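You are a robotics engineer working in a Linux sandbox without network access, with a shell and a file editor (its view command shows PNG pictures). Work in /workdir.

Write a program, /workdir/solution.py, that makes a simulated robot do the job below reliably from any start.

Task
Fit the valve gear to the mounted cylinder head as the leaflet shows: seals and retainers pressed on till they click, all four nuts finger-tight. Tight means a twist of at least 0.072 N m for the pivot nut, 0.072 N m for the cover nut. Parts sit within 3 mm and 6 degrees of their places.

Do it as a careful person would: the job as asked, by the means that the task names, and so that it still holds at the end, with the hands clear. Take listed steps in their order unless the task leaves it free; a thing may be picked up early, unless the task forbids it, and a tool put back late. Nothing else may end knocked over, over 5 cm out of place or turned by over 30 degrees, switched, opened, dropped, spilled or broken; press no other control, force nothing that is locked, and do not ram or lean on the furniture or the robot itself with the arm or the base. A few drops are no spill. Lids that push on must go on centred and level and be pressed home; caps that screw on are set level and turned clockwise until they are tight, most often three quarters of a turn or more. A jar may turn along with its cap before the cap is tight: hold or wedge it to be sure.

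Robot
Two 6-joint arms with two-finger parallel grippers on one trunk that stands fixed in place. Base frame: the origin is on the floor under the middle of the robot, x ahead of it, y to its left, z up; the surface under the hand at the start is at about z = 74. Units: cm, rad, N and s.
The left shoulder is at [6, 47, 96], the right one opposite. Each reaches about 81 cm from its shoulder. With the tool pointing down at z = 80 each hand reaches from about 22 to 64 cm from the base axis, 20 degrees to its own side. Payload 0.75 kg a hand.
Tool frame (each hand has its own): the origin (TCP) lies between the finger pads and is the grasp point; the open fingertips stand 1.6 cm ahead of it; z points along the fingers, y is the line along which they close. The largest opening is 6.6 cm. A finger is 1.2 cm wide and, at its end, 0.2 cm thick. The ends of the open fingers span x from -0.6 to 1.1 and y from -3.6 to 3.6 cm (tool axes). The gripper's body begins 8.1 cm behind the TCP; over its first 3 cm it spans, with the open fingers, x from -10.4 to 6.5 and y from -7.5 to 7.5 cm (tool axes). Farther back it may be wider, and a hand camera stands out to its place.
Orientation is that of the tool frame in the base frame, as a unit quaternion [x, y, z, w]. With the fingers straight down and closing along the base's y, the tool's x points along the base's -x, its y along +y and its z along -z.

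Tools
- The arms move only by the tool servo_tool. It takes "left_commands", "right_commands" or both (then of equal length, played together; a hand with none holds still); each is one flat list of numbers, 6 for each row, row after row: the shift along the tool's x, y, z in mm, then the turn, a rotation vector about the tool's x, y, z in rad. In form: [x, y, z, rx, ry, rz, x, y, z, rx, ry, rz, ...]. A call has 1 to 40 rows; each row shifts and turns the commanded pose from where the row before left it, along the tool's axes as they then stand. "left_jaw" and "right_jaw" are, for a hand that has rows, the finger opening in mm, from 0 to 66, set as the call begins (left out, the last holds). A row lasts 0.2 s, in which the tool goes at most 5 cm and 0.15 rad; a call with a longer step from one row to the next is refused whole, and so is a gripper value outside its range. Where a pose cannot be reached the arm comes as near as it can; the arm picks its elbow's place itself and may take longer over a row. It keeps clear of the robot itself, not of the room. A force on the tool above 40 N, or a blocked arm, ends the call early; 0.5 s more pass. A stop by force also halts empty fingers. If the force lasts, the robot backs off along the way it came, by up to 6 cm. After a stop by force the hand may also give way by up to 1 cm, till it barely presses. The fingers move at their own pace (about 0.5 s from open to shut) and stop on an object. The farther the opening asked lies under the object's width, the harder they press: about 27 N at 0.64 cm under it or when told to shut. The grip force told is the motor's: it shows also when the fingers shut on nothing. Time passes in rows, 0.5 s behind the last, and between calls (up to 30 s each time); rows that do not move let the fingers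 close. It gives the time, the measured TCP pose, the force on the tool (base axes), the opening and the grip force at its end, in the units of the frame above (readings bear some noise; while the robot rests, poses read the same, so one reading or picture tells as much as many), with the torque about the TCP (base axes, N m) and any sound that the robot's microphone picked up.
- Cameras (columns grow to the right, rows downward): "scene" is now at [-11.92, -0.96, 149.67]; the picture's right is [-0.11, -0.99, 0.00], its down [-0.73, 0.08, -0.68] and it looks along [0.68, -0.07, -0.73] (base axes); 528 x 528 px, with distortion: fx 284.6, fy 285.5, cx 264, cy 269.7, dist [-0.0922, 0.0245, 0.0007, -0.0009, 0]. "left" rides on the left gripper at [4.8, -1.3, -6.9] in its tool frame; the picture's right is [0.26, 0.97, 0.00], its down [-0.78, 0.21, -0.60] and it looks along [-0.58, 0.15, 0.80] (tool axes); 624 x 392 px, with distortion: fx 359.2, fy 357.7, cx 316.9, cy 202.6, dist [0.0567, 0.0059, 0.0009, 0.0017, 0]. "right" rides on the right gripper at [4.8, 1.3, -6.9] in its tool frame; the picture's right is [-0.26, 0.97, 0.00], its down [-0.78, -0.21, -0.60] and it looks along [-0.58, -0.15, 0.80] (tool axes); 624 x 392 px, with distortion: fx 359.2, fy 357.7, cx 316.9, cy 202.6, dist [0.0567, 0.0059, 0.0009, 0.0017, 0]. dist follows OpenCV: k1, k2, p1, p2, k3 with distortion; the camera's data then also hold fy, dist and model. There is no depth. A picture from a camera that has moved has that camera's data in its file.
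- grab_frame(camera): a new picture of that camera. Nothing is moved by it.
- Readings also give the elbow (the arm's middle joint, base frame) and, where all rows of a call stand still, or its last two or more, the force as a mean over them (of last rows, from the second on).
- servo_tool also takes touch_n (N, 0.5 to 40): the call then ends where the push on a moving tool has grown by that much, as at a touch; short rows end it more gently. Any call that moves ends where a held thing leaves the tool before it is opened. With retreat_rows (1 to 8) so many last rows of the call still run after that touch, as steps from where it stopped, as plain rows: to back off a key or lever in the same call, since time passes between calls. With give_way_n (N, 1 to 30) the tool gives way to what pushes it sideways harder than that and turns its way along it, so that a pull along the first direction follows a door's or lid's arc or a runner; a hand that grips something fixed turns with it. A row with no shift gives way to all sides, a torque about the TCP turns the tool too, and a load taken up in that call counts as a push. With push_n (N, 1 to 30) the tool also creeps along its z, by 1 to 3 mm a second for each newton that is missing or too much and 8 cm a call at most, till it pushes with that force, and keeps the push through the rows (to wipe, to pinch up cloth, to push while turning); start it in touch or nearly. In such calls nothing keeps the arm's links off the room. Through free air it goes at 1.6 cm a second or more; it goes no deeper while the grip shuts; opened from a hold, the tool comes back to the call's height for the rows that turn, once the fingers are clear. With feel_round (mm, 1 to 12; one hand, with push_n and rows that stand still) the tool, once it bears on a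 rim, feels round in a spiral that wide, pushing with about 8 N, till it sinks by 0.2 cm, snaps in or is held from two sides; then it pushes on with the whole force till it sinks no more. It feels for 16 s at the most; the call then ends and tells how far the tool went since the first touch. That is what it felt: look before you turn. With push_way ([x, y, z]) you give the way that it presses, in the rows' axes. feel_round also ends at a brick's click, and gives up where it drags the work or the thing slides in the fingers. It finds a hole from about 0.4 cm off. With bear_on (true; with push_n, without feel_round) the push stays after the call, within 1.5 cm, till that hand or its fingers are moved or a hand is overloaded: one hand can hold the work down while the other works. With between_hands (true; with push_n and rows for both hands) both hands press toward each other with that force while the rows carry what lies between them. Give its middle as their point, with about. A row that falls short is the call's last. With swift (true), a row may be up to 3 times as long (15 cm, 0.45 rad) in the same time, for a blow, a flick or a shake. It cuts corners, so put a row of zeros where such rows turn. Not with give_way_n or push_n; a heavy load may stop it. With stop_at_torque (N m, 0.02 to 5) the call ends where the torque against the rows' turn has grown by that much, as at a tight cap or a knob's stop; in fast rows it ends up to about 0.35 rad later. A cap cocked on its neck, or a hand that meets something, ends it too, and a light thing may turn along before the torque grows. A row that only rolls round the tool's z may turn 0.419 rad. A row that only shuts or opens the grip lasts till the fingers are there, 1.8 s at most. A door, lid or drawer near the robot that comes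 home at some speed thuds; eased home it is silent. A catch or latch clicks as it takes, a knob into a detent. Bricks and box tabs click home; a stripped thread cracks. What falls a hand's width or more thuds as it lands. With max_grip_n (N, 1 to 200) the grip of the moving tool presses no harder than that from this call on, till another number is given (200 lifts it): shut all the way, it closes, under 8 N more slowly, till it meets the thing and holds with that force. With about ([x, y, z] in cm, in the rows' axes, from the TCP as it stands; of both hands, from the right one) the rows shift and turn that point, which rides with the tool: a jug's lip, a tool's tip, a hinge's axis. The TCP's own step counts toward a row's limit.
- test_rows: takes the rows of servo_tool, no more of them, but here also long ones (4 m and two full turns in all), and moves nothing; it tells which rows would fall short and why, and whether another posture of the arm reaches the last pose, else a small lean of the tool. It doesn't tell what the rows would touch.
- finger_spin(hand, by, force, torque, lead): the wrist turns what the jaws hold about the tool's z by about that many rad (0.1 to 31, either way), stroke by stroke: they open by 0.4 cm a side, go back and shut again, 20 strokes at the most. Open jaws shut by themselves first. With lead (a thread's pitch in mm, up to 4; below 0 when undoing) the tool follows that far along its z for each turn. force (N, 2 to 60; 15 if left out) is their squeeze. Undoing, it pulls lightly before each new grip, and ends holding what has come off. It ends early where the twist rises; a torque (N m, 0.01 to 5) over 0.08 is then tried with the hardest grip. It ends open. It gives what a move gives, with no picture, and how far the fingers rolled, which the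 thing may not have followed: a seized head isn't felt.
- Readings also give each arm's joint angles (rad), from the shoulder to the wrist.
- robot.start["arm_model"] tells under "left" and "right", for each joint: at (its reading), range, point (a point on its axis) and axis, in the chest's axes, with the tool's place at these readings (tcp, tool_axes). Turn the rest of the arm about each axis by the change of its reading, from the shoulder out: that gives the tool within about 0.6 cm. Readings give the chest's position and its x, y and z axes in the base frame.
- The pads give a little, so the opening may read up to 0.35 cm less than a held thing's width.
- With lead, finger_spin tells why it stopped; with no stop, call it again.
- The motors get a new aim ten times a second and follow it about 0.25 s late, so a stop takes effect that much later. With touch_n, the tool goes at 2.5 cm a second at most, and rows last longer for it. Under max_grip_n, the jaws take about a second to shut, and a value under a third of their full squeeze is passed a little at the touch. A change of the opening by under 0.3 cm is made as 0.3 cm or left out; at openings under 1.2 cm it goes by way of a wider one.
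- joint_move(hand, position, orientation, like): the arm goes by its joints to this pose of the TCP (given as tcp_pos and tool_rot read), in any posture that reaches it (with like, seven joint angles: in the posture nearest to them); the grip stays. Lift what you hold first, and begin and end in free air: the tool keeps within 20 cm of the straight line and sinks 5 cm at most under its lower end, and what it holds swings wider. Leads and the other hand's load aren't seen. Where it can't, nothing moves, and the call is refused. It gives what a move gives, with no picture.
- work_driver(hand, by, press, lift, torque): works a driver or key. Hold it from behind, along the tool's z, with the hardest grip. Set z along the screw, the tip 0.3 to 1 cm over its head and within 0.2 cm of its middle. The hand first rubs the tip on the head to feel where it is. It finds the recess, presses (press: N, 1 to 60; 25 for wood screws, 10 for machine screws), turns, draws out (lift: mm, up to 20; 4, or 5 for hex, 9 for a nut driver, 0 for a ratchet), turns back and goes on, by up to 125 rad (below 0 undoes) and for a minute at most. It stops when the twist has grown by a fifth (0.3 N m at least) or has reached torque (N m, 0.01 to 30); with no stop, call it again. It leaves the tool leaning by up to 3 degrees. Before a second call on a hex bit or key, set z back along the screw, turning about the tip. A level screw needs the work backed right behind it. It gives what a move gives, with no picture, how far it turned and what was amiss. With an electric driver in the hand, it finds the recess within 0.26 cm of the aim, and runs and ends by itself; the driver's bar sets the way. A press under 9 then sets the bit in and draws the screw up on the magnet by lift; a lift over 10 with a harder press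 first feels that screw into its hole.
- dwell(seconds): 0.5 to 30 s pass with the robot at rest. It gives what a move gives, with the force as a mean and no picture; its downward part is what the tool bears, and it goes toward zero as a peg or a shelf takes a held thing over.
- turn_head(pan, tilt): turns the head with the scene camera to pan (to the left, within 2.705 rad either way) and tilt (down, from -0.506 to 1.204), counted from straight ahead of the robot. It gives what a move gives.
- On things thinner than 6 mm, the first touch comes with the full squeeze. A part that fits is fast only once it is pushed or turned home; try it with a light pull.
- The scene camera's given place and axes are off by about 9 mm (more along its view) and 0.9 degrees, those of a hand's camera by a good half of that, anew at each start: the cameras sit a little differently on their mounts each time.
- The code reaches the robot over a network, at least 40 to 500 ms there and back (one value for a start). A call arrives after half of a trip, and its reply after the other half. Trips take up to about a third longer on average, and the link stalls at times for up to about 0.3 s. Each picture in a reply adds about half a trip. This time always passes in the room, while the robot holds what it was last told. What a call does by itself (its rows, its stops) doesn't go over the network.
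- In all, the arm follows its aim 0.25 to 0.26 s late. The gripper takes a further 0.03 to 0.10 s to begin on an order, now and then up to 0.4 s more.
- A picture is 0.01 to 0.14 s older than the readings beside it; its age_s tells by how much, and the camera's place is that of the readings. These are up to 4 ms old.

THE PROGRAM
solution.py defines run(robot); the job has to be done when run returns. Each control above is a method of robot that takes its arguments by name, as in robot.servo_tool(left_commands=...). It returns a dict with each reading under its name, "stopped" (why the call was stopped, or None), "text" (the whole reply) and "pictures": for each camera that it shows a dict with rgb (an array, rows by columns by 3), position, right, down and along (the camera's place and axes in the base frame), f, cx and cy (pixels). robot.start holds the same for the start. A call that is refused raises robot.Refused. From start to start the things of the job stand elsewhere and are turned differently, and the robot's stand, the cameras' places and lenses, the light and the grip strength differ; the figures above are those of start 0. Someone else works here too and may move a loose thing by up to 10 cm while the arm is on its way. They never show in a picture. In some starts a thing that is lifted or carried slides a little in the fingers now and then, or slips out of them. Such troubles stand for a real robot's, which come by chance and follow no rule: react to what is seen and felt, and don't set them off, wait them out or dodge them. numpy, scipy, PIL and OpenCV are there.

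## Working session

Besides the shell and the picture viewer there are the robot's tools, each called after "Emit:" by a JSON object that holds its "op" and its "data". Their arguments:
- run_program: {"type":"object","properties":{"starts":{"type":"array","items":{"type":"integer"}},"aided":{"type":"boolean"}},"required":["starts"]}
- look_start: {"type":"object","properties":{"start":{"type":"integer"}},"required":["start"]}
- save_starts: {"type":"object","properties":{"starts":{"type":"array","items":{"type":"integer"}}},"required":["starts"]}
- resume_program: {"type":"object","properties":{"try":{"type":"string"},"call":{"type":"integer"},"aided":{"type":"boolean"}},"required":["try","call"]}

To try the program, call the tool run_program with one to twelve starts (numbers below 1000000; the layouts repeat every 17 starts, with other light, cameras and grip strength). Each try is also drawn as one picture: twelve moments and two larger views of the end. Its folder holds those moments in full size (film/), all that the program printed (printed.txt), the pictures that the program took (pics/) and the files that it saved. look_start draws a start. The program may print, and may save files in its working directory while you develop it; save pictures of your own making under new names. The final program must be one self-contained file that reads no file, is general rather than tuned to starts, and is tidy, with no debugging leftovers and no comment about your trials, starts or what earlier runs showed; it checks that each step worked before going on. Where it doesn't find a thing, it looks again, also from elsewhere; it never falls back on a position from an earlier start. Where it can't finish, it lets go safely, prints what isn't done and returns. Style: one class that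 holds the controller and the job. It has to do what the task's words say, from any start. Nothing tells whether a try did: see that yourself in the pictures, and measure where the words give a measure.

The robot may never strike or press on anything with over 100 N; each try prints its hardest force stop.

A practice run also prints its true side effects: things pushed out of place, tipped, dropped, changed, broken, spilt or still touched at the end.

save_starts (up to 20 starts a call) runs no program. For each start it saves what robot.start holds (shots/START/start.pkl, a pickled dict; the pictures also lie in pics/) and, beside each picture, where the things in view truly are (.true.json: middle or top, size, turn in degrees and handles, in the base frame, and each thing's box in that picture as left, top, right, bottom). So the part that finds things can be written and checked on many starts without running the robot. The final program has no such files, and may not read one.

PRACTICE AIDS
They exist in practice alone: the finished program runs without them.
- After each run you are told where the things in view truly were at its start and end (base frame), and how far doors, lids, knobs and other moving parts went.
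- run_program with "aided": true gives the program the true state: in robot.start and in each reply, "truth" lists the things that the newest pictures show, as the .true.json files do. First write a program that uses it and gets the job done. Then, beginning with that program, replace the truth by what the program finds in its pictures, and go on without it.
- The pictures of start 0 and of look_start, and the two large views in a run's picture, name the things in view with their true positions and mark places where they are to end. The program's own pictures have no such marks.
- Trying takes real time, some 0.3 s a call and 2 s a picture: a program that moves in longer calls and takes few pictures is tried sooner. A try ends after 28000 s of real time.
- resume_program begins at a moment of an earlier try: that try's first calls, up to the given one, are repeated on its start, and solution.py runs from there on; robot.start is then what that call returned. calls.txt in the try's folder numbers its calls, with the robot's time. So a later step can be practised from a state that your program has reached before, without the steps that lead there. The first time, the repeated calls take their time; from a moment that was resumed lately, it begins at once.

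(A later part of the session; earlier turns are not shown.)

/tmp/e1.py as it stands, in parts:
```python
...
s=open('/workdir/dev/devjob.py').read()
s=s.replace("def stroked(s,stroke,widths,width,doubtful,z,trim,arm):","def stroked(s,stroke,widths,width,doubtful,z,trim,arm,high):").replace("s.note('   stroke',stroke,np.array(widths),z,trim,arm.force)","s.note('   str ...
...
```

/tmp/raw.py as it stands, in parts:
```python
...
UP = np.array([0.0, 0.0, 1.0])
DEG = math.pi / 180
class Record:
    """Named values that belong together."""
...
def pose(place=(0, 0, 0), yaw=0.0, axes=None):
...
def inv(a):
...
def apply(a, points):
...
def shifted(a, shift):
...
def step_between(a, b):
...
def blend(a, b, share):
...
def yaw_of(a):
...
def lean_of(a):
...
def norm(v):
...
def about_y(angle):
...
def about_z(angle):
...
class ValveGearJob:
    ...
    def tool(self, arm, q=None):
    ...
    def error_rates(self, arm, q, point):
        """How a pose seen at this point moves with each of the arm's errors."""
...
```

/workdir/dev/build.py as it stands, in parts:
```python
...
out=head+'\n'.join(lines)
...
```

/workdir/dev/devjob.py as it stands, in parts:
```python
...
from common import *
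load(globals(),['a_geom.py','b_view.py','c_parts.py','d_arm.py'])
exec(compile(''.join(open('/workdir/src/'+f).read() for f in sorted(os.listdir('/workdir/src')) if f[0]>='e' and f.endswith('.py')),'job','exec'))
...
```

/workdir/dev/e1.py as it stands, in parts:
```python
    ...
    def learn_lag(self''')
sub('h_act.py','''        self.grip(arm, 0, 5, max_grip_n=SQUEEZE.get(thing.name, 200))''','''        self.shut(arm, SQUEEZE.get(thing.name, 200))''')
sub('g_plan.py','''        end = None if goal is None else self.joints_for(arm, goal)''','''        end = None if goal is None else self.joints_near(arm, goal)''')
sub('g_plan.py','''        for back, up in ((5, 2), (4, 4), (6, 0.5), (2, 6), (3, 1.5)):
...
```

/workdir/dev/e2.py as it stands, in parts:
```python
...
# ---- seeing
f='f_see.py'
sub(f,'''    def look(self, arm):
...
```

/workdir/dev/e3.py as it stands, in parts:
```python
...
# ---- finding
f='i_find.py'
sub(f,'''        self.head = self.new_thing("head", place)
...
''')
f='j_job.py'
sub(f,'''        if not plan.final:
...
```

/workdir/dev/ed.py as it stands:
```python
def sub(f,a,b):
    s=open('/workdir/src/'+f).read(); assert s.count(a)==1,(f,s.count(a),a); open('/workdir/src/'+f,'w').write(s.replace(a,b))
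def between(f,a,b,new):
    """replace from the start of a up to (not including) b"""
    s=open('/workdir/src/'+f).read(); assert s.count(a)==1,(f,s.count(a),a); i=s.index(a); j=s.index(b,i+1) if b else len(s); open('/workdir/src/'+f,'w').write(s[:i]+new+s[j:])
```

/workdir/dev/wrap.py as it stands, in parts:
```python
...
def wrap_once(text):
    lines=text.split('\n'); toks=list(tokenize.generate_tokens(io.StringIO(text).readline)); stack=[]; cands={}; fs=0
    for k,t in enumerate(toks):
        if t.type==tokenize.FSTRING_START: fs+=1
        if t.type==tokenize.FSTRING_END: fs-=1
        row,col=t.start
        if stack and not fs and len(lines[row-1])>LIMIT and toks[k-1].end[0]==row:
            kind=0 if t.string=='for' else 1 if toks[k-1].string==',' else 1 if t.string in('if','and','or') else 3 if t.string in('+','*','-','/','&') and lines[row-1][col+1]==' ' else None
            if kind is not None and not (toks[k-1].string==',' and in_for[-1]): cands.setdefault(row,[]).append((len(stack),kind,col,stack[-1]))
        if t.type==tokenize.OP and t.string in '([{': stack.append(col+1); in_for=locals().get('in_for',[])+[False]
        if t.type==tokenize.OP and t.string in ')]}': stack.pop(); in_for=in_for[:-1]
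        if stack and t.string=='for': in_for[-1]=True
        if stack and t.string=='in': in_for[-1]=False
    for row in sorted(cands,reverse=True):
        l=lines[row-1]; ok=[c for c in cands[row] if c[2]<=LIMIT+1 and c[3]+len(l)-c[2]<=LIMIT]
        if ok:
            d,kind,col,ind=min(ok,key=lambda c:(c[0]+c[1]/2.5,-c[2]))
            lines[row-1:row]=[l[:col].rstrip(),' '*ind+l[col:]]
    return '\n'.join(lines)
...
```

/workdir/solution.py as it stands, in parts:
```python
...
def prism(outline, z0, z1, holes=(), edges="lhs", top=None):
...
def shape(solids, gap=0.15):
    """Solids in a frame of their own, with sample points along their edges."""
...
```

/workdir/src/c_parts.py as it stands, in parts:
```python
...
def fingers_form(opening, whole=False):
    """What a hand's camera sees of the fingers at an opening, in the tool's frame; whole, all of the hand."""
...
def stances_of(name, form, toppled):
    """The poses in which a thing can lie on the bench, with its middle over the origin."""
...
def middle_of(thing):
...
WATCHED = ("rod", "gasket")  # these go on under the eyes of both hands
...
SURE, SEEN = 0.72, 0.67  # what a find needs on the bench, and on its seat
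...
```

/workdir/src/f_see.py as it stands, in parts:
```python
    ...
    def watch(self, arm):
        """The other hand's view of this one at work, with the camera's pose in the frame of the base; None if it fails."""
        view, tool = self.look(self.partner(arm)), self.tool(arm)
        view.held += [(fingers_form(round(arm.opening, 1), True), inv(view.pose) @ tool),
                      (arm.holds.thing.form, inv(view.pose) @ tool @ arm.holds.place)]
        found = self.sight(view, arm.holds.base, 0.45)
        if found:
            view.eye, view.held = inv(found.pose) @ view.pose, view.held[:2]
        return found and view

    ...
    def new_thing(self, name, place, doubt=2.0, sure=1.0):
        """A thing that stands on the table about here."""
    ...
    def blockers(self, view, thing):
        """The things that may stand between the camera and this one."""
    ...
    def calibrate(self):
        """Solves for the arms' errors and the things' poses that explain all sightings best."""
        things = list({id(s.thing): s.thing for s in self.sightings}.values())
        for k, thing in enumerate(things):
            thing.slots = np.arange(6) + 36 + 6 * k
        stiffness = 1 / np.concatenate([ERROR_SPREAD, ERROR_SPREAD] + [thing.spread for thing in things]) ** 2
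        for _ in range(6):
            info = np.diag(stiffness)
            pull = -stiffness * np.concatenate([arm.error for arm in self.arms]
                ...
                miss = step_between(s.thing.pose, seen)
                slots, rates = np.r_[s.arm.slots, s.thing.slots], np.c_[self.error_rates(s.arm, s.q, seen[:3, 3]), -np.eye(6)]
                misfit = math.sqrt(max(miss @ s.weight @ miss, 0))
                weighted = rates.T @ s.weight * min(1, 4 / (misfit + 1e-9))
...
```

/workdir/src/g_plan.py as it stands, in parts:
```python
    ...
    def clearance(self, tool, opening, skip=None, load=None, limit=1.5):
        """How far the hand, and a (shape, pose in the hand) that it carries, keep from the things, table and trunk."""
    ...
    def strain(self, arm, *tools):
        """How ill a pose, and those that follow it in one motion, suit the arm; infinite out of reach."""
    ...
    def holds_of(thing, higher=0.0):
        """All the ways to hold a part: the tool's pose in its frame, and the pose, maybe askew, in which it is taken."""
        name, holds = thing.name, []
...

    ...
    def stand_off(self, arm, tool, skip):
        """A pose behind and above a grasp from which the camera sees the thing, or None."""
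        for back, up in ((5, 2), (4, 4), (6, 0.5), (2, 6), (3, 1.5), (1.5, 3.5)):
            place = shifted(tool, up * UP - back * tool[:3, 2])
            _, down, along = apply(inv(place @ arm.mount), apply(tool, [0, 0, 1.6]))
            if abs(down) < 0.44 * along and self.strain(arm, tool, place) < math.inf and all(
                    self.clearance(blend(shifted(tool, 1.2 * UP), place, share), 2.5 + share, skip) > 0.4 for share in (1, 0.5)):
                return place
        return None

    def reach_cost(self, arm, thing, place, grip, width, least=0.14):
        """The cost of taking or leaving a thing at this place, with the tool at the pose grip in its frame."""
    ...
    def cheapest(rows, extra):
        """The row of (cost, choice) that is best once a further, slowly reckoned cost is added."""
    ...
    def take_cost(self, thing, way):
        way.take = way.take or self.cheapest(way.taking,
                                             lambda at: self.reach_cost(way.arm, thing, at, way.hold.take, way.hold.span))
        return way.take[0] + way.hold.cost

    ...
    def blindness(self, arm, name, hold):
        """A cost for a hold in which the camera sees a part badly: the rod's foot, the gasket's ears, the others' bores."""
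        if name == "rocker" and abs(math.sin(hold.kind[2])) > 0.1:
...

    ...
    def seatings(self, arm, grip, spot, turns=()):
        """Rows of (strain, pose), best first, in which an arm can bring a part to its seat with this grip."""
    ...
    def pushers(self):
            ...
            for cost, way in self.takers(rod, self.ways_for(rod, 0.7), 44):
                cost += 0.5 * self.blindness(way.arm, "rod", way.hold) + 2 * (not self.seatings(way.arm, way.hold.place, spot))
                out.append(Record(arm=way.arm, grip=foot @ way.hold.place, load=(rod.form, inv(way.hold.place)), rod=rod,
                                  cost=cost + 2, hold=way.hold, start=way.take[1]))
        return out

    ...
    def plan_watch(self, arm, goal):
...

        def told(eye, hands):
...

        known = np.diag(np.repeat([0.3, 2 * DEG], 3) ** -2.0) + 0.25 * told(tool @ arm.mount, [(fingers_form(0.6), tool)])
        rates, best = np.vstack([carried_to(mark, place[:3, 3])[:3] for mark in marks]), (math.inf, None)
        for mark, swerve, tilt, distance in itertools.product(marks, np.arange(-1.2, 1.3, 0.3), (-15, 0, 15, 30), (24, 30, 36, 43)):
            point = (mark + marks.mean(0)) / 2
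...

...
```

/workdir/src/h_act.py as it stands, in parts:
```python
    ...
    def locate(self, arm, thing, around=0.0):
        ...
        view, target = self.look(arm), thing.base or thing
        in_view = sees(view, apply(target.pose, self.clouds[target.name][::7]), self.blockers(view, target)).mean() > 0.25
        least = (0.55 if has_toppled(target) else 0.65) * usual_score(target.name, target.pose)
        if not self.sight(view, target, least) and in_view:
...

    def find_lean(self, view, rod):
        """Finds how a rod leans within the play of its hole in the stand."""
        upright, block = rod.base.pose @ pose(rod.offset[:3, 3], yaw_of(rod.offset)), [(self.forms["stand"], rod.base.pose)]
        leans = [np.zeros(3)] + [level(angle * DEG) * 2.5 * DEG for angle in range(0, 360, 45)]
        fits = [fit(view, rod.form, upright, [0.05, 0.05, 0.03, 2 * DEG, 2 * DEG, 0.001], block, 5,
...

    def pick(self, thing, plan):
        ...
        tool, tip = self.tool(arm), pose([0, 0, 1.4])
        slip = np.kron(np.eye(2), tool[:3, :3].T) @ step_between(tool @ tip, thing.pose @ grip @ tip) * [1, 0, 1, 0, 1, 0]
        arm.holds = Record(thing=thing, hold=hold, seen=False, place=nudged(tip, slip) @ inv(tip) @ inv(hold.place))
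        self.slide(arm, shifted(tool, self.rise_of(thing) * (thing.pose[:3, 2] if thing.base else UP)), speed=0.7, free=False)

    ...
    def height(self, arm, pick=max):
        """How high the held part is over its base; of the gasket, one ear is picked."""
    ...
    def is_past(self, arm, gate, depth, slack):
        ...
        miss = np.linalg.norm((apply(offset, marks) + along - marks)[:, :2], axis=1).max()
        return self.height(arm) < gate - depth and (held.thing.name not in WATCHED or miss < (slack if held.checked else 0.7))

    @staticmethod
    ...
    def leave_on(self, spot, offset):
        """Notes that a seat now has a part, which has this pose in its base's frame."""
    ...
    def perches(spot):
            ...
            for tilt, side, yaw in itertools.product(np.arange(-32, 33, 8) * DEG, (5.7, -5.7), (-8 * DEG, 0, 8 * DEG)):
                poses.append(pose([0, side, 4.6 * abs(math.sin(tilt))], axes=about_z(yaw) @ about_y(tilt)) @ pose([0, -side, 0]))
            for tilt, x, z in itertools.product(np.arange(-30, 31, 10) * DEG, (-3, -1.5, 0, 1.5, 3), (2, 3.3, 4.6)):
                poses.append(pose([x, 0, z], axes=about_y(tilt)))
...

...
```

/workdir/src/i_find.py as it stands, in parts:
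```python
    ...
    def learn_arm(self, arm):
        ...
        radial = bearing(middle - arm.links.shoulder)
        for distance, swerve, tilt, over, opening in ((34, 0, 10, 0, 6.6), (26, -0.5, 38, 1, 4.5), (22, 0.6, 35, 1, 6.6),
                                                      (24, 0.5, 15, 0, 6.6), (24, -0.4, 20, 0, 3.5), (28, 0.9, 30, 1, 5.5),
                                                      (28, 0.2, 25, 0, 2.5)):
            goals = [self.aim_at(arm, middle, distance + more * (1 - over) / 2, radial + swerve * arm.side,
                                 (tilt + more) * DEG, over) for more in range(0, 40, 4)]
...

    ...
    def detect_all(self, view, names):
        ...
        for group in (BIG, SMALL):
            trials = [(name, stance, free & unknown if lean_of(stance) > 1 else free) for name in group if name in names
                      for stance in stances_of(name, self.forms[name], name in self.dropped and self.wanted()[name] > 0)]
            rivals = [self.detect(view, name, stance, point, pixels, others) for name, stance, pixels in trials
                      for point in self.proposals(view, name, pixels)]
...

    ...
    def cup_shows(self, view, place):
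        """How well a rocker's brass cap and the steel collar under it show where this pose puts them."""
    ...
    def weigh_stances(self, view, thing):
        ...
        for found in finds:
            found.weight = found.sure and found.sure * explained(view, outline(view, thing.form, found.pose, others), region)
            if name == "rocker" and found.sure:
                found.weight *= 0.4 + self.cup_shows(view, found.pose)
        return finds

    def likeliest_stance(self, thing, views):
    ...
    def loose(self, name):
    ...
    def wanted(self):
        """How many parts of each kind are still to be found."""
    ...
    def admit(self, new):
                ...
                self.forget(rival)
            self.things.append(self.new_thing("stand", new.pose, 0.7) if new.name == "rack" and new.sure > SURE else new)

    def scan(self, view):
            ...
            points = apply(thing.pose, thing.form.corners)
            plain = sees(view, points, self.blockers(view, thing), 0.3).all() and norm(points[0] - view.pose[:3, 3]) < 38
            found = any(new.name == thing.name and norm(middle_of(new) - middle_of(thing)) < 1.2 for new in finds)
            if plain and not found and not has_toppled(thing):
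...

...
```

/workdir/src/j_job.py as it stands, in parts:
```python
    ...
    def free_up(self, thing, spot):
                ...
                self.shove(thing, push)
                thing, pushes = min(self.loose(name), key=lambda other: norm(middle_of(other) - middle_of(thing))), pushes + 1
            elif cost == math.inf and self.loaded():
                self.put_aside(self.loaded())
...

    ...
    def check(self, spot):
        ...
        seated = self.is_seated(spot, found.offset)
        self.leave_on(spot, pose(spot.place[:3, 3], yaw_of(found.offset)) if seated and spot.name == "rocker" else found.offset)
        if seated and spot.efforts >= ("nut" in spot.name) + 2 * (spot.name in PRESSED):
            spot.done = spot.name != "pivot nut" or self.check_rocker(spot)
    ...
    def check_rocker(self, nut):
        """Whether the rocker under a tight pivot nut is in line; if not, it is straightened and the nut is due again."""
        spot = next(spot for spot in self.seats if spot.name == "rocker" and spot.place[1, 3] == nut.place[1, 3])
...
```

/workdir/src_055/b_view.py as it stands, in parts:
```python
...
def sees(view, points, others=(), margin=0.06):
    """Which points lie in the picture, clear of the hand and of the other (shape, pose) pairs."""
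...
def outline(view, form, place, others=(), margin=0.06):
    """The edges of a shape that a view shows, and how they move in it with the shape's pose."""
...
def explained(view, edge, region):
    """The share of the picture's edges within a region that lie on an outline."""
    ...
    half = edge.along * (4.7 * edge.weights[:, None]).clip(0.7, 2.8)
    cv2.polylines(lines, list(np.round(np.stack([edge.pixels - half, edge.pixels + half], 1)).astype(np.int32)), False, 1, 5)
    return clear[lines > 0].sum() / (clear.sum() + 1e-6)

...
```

```bash
cd /workdir && sed -i "s/if stack and not fs and len/if stack and t.type!=tokenize.NL and not fs and len/" dev/wrap.py && grep -n '"cover": shape' -A4 src/c_parts.py && grep -n "^PERIOD" -B1 -A2 src/c_parts.py && cat > /tmp/e5.py <<'E'
exec(open('/workdir/dev/ed.py').read())
sub('b_view.py','''    cv2.polylines(lines, list(np.round(np.stack([edge.pixels - half, edge.pixels + half], 1)).astype(np.int32)), False, 1, 5)
''','''    pieces = np.round(np.stack([edge.pixels - half, edge.pixels + half], 1)).astype(np.int32)
    cv2.polylines(lines, list(pieces), False, 1, 5)
''')
sub('f_see.py','''                slots, rates = np.r_[s.arm.slots, s.thing.slots], np.c_[self.error_rates(s.arm, s.q, seen[:3, 3]), -np.eye(6)]
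''','''                slots = np.r_[s.arm.slots, s.thing.slots]
                rates = np.c_[self.error_rates(s.arm, s.q, seen[:3, 3]), -np.eye(6)]
''')
sub('f_see.py',"with the camera's pose in the frame of the base; None if it fails.","with the camera's pose in the base's frame; None if it fails.")
sub('g_plan.py','''            if abs(down) < 0.44 * along and self.strain(arm, tool, place) < math.inf and all(
                    self.clearance(blend(shifted(tool, 1.2 * UP), place, share), 2.5 + share, skip) > 0.4 for share in (1, 0.5)):
''','''            if (abs(down) < 0.44 * along and self.strain(arm, tool, place) < math.inf
                    and all(self.clearance(blend(above, place, share), 2.5 + share, skip) > 0.4 for share in (1, 0.5))):
''')
sub('g_plan.py','''        for back, up in ((5, 2), (4, 4),''','''        above = shifted(tool, 1.2 * UP)
        for back, up in ((5, 2), (4, 4),''')
sub('g_plan.py','''        way.take = way.take or self.cheapest(way.taking,
                                             lambda at: self.reach_cost(way.arm, thing, at, way.hold.take, way.hold.span))
''','''        way.take = way.take or self.cheapest(
            way.taking, lambda at: self.reach_cost(way.arm, thing, at, way.hold.take, way.hold.span))
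''')
sub('g_plan.py','''                cost += 0.5 * self.blindness(way.arm, "rod", way.hold) + 2 * (not self.seatings(way.arm, way.hold.place, spot))
                out.append(Record(arm=way.arm, grip=foot @ way.hold.place, load=(rod.form, inv(way.hold.place)), rod=rod,
                                  cost=cost + 2,''','''                cost += 0.5 * self.blindness(way.arm, "rod", way.hold)
                cost += 2 * (not self.seatings(way.arm, way.hold.place, spot))
                out.append(Record(arm=way.arm, grip=foot @ way.hold.place, load=(rod.form, inv(way.hold.place)),
                                  rod=rod, cost=cost + 2,''')
sub('g_plan.py','''        known = np.diag(np.repeat([0.3, 2 * DEG], 3) ** -2.0) + 0.25 * told(tool @ arm.mount, [(fingers_form(0.6), tool)])
''','''        known = np.diag(np.repeat([0.3, 2 * DEG], 3) ** -2.0)
        known += 0.25 * told(tool @ arm.mount, [(fingers_form(0.6), tool)])
''')
sub('g_plan.py',"All the ways to hold a part: the tool's pose in its frame, and the pose, maybe askew, in which it is taken.","The ways to hold a part: the tool's pose in its frame, and the pose, maybe askew, in which it is taken.")
sub('g_plan.py',"A cost for a hold in which the camera sees a part badly: the rod's foot, the gasket's ears, the others' bores.","A cost for a hold in which the camera badly sees a rod's foot, the gasket's ears or another part's bore.")
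sub('h_act.py','''        in_view = sees(view, apply(target.pose, self.clouds[target.name][::7]), self.blockers(view, target)).mean() > 0.25
''','''        points = apply(target.pose, self.clouds[target.name][::7])
        in_view = sees(view, points, self.blockers(view, target)).mean() > 0.25
''')
sub('h_act.py','''        upright, block = rod.base.pose @ pose(rod.offset[:3, 3], yaw_of(rod.offset)), [(self.forms["stand"], rod.base.pose)]
''','''        upright = rod.base.pose @ pose(rod.offset[:3, 3], yaw_of(rod.offset))
        block = [(self.forms["stand"], rod.base.pose)]
''')
sub('h_act.py','''        slip = np.kron(np.eye(2), tool[:3, :3].T) @ step_between(tool @ tip, thing.pose @ grip @ tip) * [1, 0, 1, 0, 1, 0]
''','''        slip = np.kron(np.eye(2), tool[:3, :3].T) @ step_between(tool @ tip, thing.pose @ grip @ tip)
        slip *= [1, 0, 1, 0, 1, 0]
''')
sub('h_act.py','''        return self.height(arm) < gate - depth and (held.thing.name not in WATCHED or miss < (slack if held.checked else 0.7))
''','''        in_line = held.thing.name not in WATCHED or miss < (slack if held.checked else 0.7)
        return self.height(arm) < gate - depth and in_line
''')
sub('h_act.py','''                poses.append(pose([0, side, 4.6 * abs(math.sin(tilt))], axes=about_z(yaw) @ about_y(tilt)) @ pose([0, -side, 0]))
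''','''                ear = pose([0, side, 4.6 * abs(math.sin(tilt))], axes=about_z(yaw) @ about_y(tilt))
                poses.append(ear @ pose([0, -side, 0]))
''')
sub('i_find.py','''        for distance, swerve, tilt, over, opening in ((34, 0, 10, 0, 6.6), (26, -0.5, 38, 1, 4.5), (22, 0.6, 35, 1, 6.6),
                                                      (24, 0.5, 15, 0, 6.6), (24, -0.4, 20, 0, 3.5), (28, 0.9, 30, 1, 5.5),
                                                      (28, 0.2, 25, 0, 2.5)):
''','''        sides = [(34, 0, 10, 0, 6.6), (26, -0.5, 38, 1, 4.5), (22, 0.6, 35, 1, 6.6), (24, 0.5, 15, 0, 6.6),
                 (24, -0.4, 20, 0, 3.5), (28, 0.9, 30, 1, 5.5), (28, 0.2, 25, 0, 2.5)]
        for distance, swerve, tilt, over, opening in sides:
''')
sub('i_find.py','''            trials = [(name, stance, free & unknown if lean_of(stance) > 1 else free) for name in group if name in names
                      for stance in stances_of(name, self.forms[name], name in self.dropped and self.wanted()[name] > 0)]
''','''            trials = [(name, stance, free & unknown if lean_of(stance) > 1 else free) for name in group if name in names
                      for stance in stances_of(name, self.forms[name], name in self.dropped and name in self.wanted())]
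''')
sub('i_find.py','''            found.weight = found.sure and found.sure * explained(view, outline(view, thing.form, found.pose, others), region)
            if name == "rocker" and found.sure:
                found.weight *= 0.4 + self.cup_shows(view, found.pose)
''','''            found.weight = found.sure
            if found.sure:
                found.weight *= explained(view, outline(view, thing.form, found.pose, others), region)
                found.weight *= 0.4 + self.cup_shows(view, found.pose) if name == "rocker" else 1
''')
sub('i_find.py','''            self.things.append(self.new_thing("stand", new.pose, 0.7) if new.name == "rack" and new.sure > SURE else new)
''','''            is_stand = new.name == "rack" and new.sure > SURE
            self.things.append(self.new_thing("stand", new.pose, 0.7) if is_stand else new)
''')
sub('i_find.py','''            plain = sees(view, points, self.blockers(view, thing), 0.3).all() and norm(points[0] - view.pose[:3, 3]) < 38
''','''            near = norm(points[0] - view.pose[:3, 3]) < 38
            plain = near and sees(view, points, self.blockers(view, thing), 0.3).all()
''')
sub('j_job.py','''                thing, pushes = min(self.loose(name), key=lambda other: norm(middle_of(other) - middle_of(thing))), pushes + 1
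''','''                thing = min(self.loose(name), key=lambda other: norm(middle_of(other) - middle_of(thing)))
                pushes += 1
''')
sub('j_job.py','''        self.leave_on(spot, pose(spot.place[:3, 3], yaw_of(found.offset)) if seated and spot.name == "rocker" else found.offset)
''','''        if seated and spot.name == "rocker":
            found.offset = pose(spot.place[:3, 3], yaw_of(found.offset))
        self.leave_on(spot, found.offset)
''')
sub('j_job.py',"Whether the rocker under a tight pivot nut is in line; if not, it is straightened and the nut is due again.","Whether the rocker under a tight pivot nut is in line; if not, the nut is loosened to straighten it.")
E
python3 /tmp/e5.py
```

```text
91:        "cover": shape([prism(rim, 0, 5.17), prism(rim, 5.17, 5.59, edges="hs", top=rounded(-4.54, 4.54, 4.63, 1.55, 3)),
92-                        box(-2.87, 2.87, 0.89, 5.59, 7.0),
93-                        solid(np.c_[np.full(12, 2.87), pipe], np.c_[np.full(12, 4.3), pipe], edges="hs")]
94-                       + [post(0.9, 0, 5.5, 0, y, bore=0.42) for y in (5.7, -5.7)], 0.2),
95-        "cover nut": shape([prism(circle(0.755, sides=6), 0.12, 1.0, [circle(0.405)]), post(0.9, 0, 0.12, bore=0.405)], 0.1),
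123-# The turn after which a thing looks the same; 0 for a round one.
124:PERIOD = {name: angle * DEG for angle, names in ((0, ("seal", "spring", "retainer", "rod")), (60, ("pivot nut", "cover nut")),
125-                                                 (180, ("gasket", "stand", "sticks")),
126-                                                 (360, ("plate", "rocker", "cover", "rack", "head", "leaflet")))
```

```bash
cd /workdir && sed -n 127p src/c_parts.py && cat > /tmp/e6.py <<'E'
exec(open('/workdir/dev/ed.py').read())
sub('c_parts.py','''shape([prism(rim, 0, 5.17), prism(rim, 5.17, 5.59,''','''shape([prism(rim, 0, 5.17),
                        prism(rim, 5.17, 5.59,''')
between('c_parts.py','PERIOD = {name','\n\n','''PERIOD = {**dict.fromkeys(("seal", "spring", "retainer", "rod"), 0.0),
          **dict.fromkeys(("pivot nut", "cover nut"), 60 * DEG),
          **dict.fromkeys(("gasket", "stand", "sticks"), 180 * DEG),
          **dict.fromkeys(("plate", "rocker", "cover", "rack", "head", "leaflet"), 360 * DEG)}''')
E
python3 /tmp/e6.py && sed -n 120,136p src/c_parts.py && python3 dev/build.py && awk 'length>120{print FNR": "$0}' solution.py; grep -n ' $' solution.py | head; python3 - <<'E'
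import ast,re,collections
src=open('/workdir/solution.py').read(); T=ast.parse(src)
names=collections.Counter(re.findall(r'\w+',src))
for n in ast.walk(T):
    if isinstance(n,ast.FunctionDef):
        if names[n.name]<2: print('unused def',n.name)
        st={x.id for x in ast.walk(n) if isinstance(x,ast.Name) and isinstance(x.ctx,ast.Store)}|{a.arg for a in n.args.args}
        ld={x.id for x in ast.walk(n) if isinstance(x,ast.Name) and isinstance(x.ctx,ast.Load)}
        u=st-ld-{'_','self'}
        if u: print(n.name,'unused',u)
for n in T.body:
    if isinstance(n,ast.Assign):
        for x in ast.walk(n.targets[0]):
            if isinstance(x,ast.Name) and names[x.id]<2: print('unused const',x.id)
import builtins,symtable
g={}; exec(src,g)
def walk(t):
    for s in t.get_symbols():
        if s.is_global() and s.get_name() not in g and not hasattr(builtins,s.get_name()): print('undefined',s.get_name(),t.get_name())
    for c in t.get_children(): walk(c)
walk(symtable.symtable(src,'s','exec'))
C=g['ValveGearJob']; attrs={x.attr for x in ast.walk(T) if isinstance(x,ast.Attribute) and isinstance(x.ctx,ast.Store)}
for x in ast.walk(T):
    if isinstance(x,ast.Attribute) and isinstance(x.value,ast.Name) and x.value.id=='self' and not hasattr(C,x.attr) and x.attr not in attrs: print('no attr',x.attr)
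E
(time OMP_NUM_THREADS=1 python3 dev/plantest.py 16) 2>&1 | tail -24 | cut -c1-160
```

```text
          for name in names}
    points = np.array(points)
    return points[np.unique(np.round(points / (0.6 * gap)), axis=0, return_index=True)[1]]


# The turn after which a thing looks the same; 0 for a round one.
PERIOD = {**dict.fromkeys(("seal", "spring", "retainer", "rod"), 0.0),
          **dict.fromkeys(("pivot nut", "cover nut"), 60 * DEG),
          **dict.fromkeys(("gasket", "stand", "sticks"), 180 * DEG),
          **dict.fromkeys(("plate", "rocker", "cover", "rack", "head", "leaflet"), 360 * DEG)}

# The turns about its x axis, in degrees, after which a part that has toppled comes to rest.
TOPPLED = {"seal": (90,), "spring": (90,), "retainer": (180, 90), "plate": (180, 153, -153), "rod": (90,),
           "rocker": (90, -90, 180), "pivot nut": (90,), "cover nut": (180, 105)}
TWO_ENDED = ("seal", "spring", "rod", "pivot nut")


def stances_of(name, form, toppled):
2854 lines
unused def run
undefined name top
== layout 16 [55. -3.] 16 parts
  plate      5.3s [-18.5 -14.6]  [r t38 B c5.4 at[2.8 0. ] h-30>0 drop 2.4]
  rod        4.0s [-9.5 20. ]  [r t50 A c4.8 at[0.5 0.3] h60>0 drop 1.4]
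  pivot nut  1.9s [-19.8   5.1]  [r t25 A c1.9 at[0. 0.] h-20>60 drop 0.8] STROKES l t50 A 60
  total 39 s

real	0m39.945s
user	0m39.281s
sys	0m0.059s
```

```bash
cd /workdir && env | grep -i "thread\|omp"; (time python3 dev/plantest.py 16) 2>&1 | tail -4; grep -h cpu runs/055*/log.txt | tr '\n' ';'; df -h /workdir | tail -1; free -m | head -2; cp -r src src_059; cp solution.py dev/final_059.py
```

```text
real	0m40.464s
user	0m39.930s
sys	0m0.117s
2945 #1310 cpu 1615.05;3127 #1411 cpu 643.88;3800 #1683 cpu 2624.35;3188 #1664 cpu 292.24;3120 #1429 cpu 370.81;2533 #1159 cpu 777.14;2318 #1072 cpu 291.03;3122 #1656 cpu 258.08;3602 #1777 cpu 317.74;2507 #1223 cpu 281.88;2530 #1295 cpu 249.25;3390 #1612 cpu 247.38;/dev/vda        252G   21G   62G  25% /
               total        used        free      shared  buff/cache   available
Mem:            3984         404        3073          13         793        3580
```

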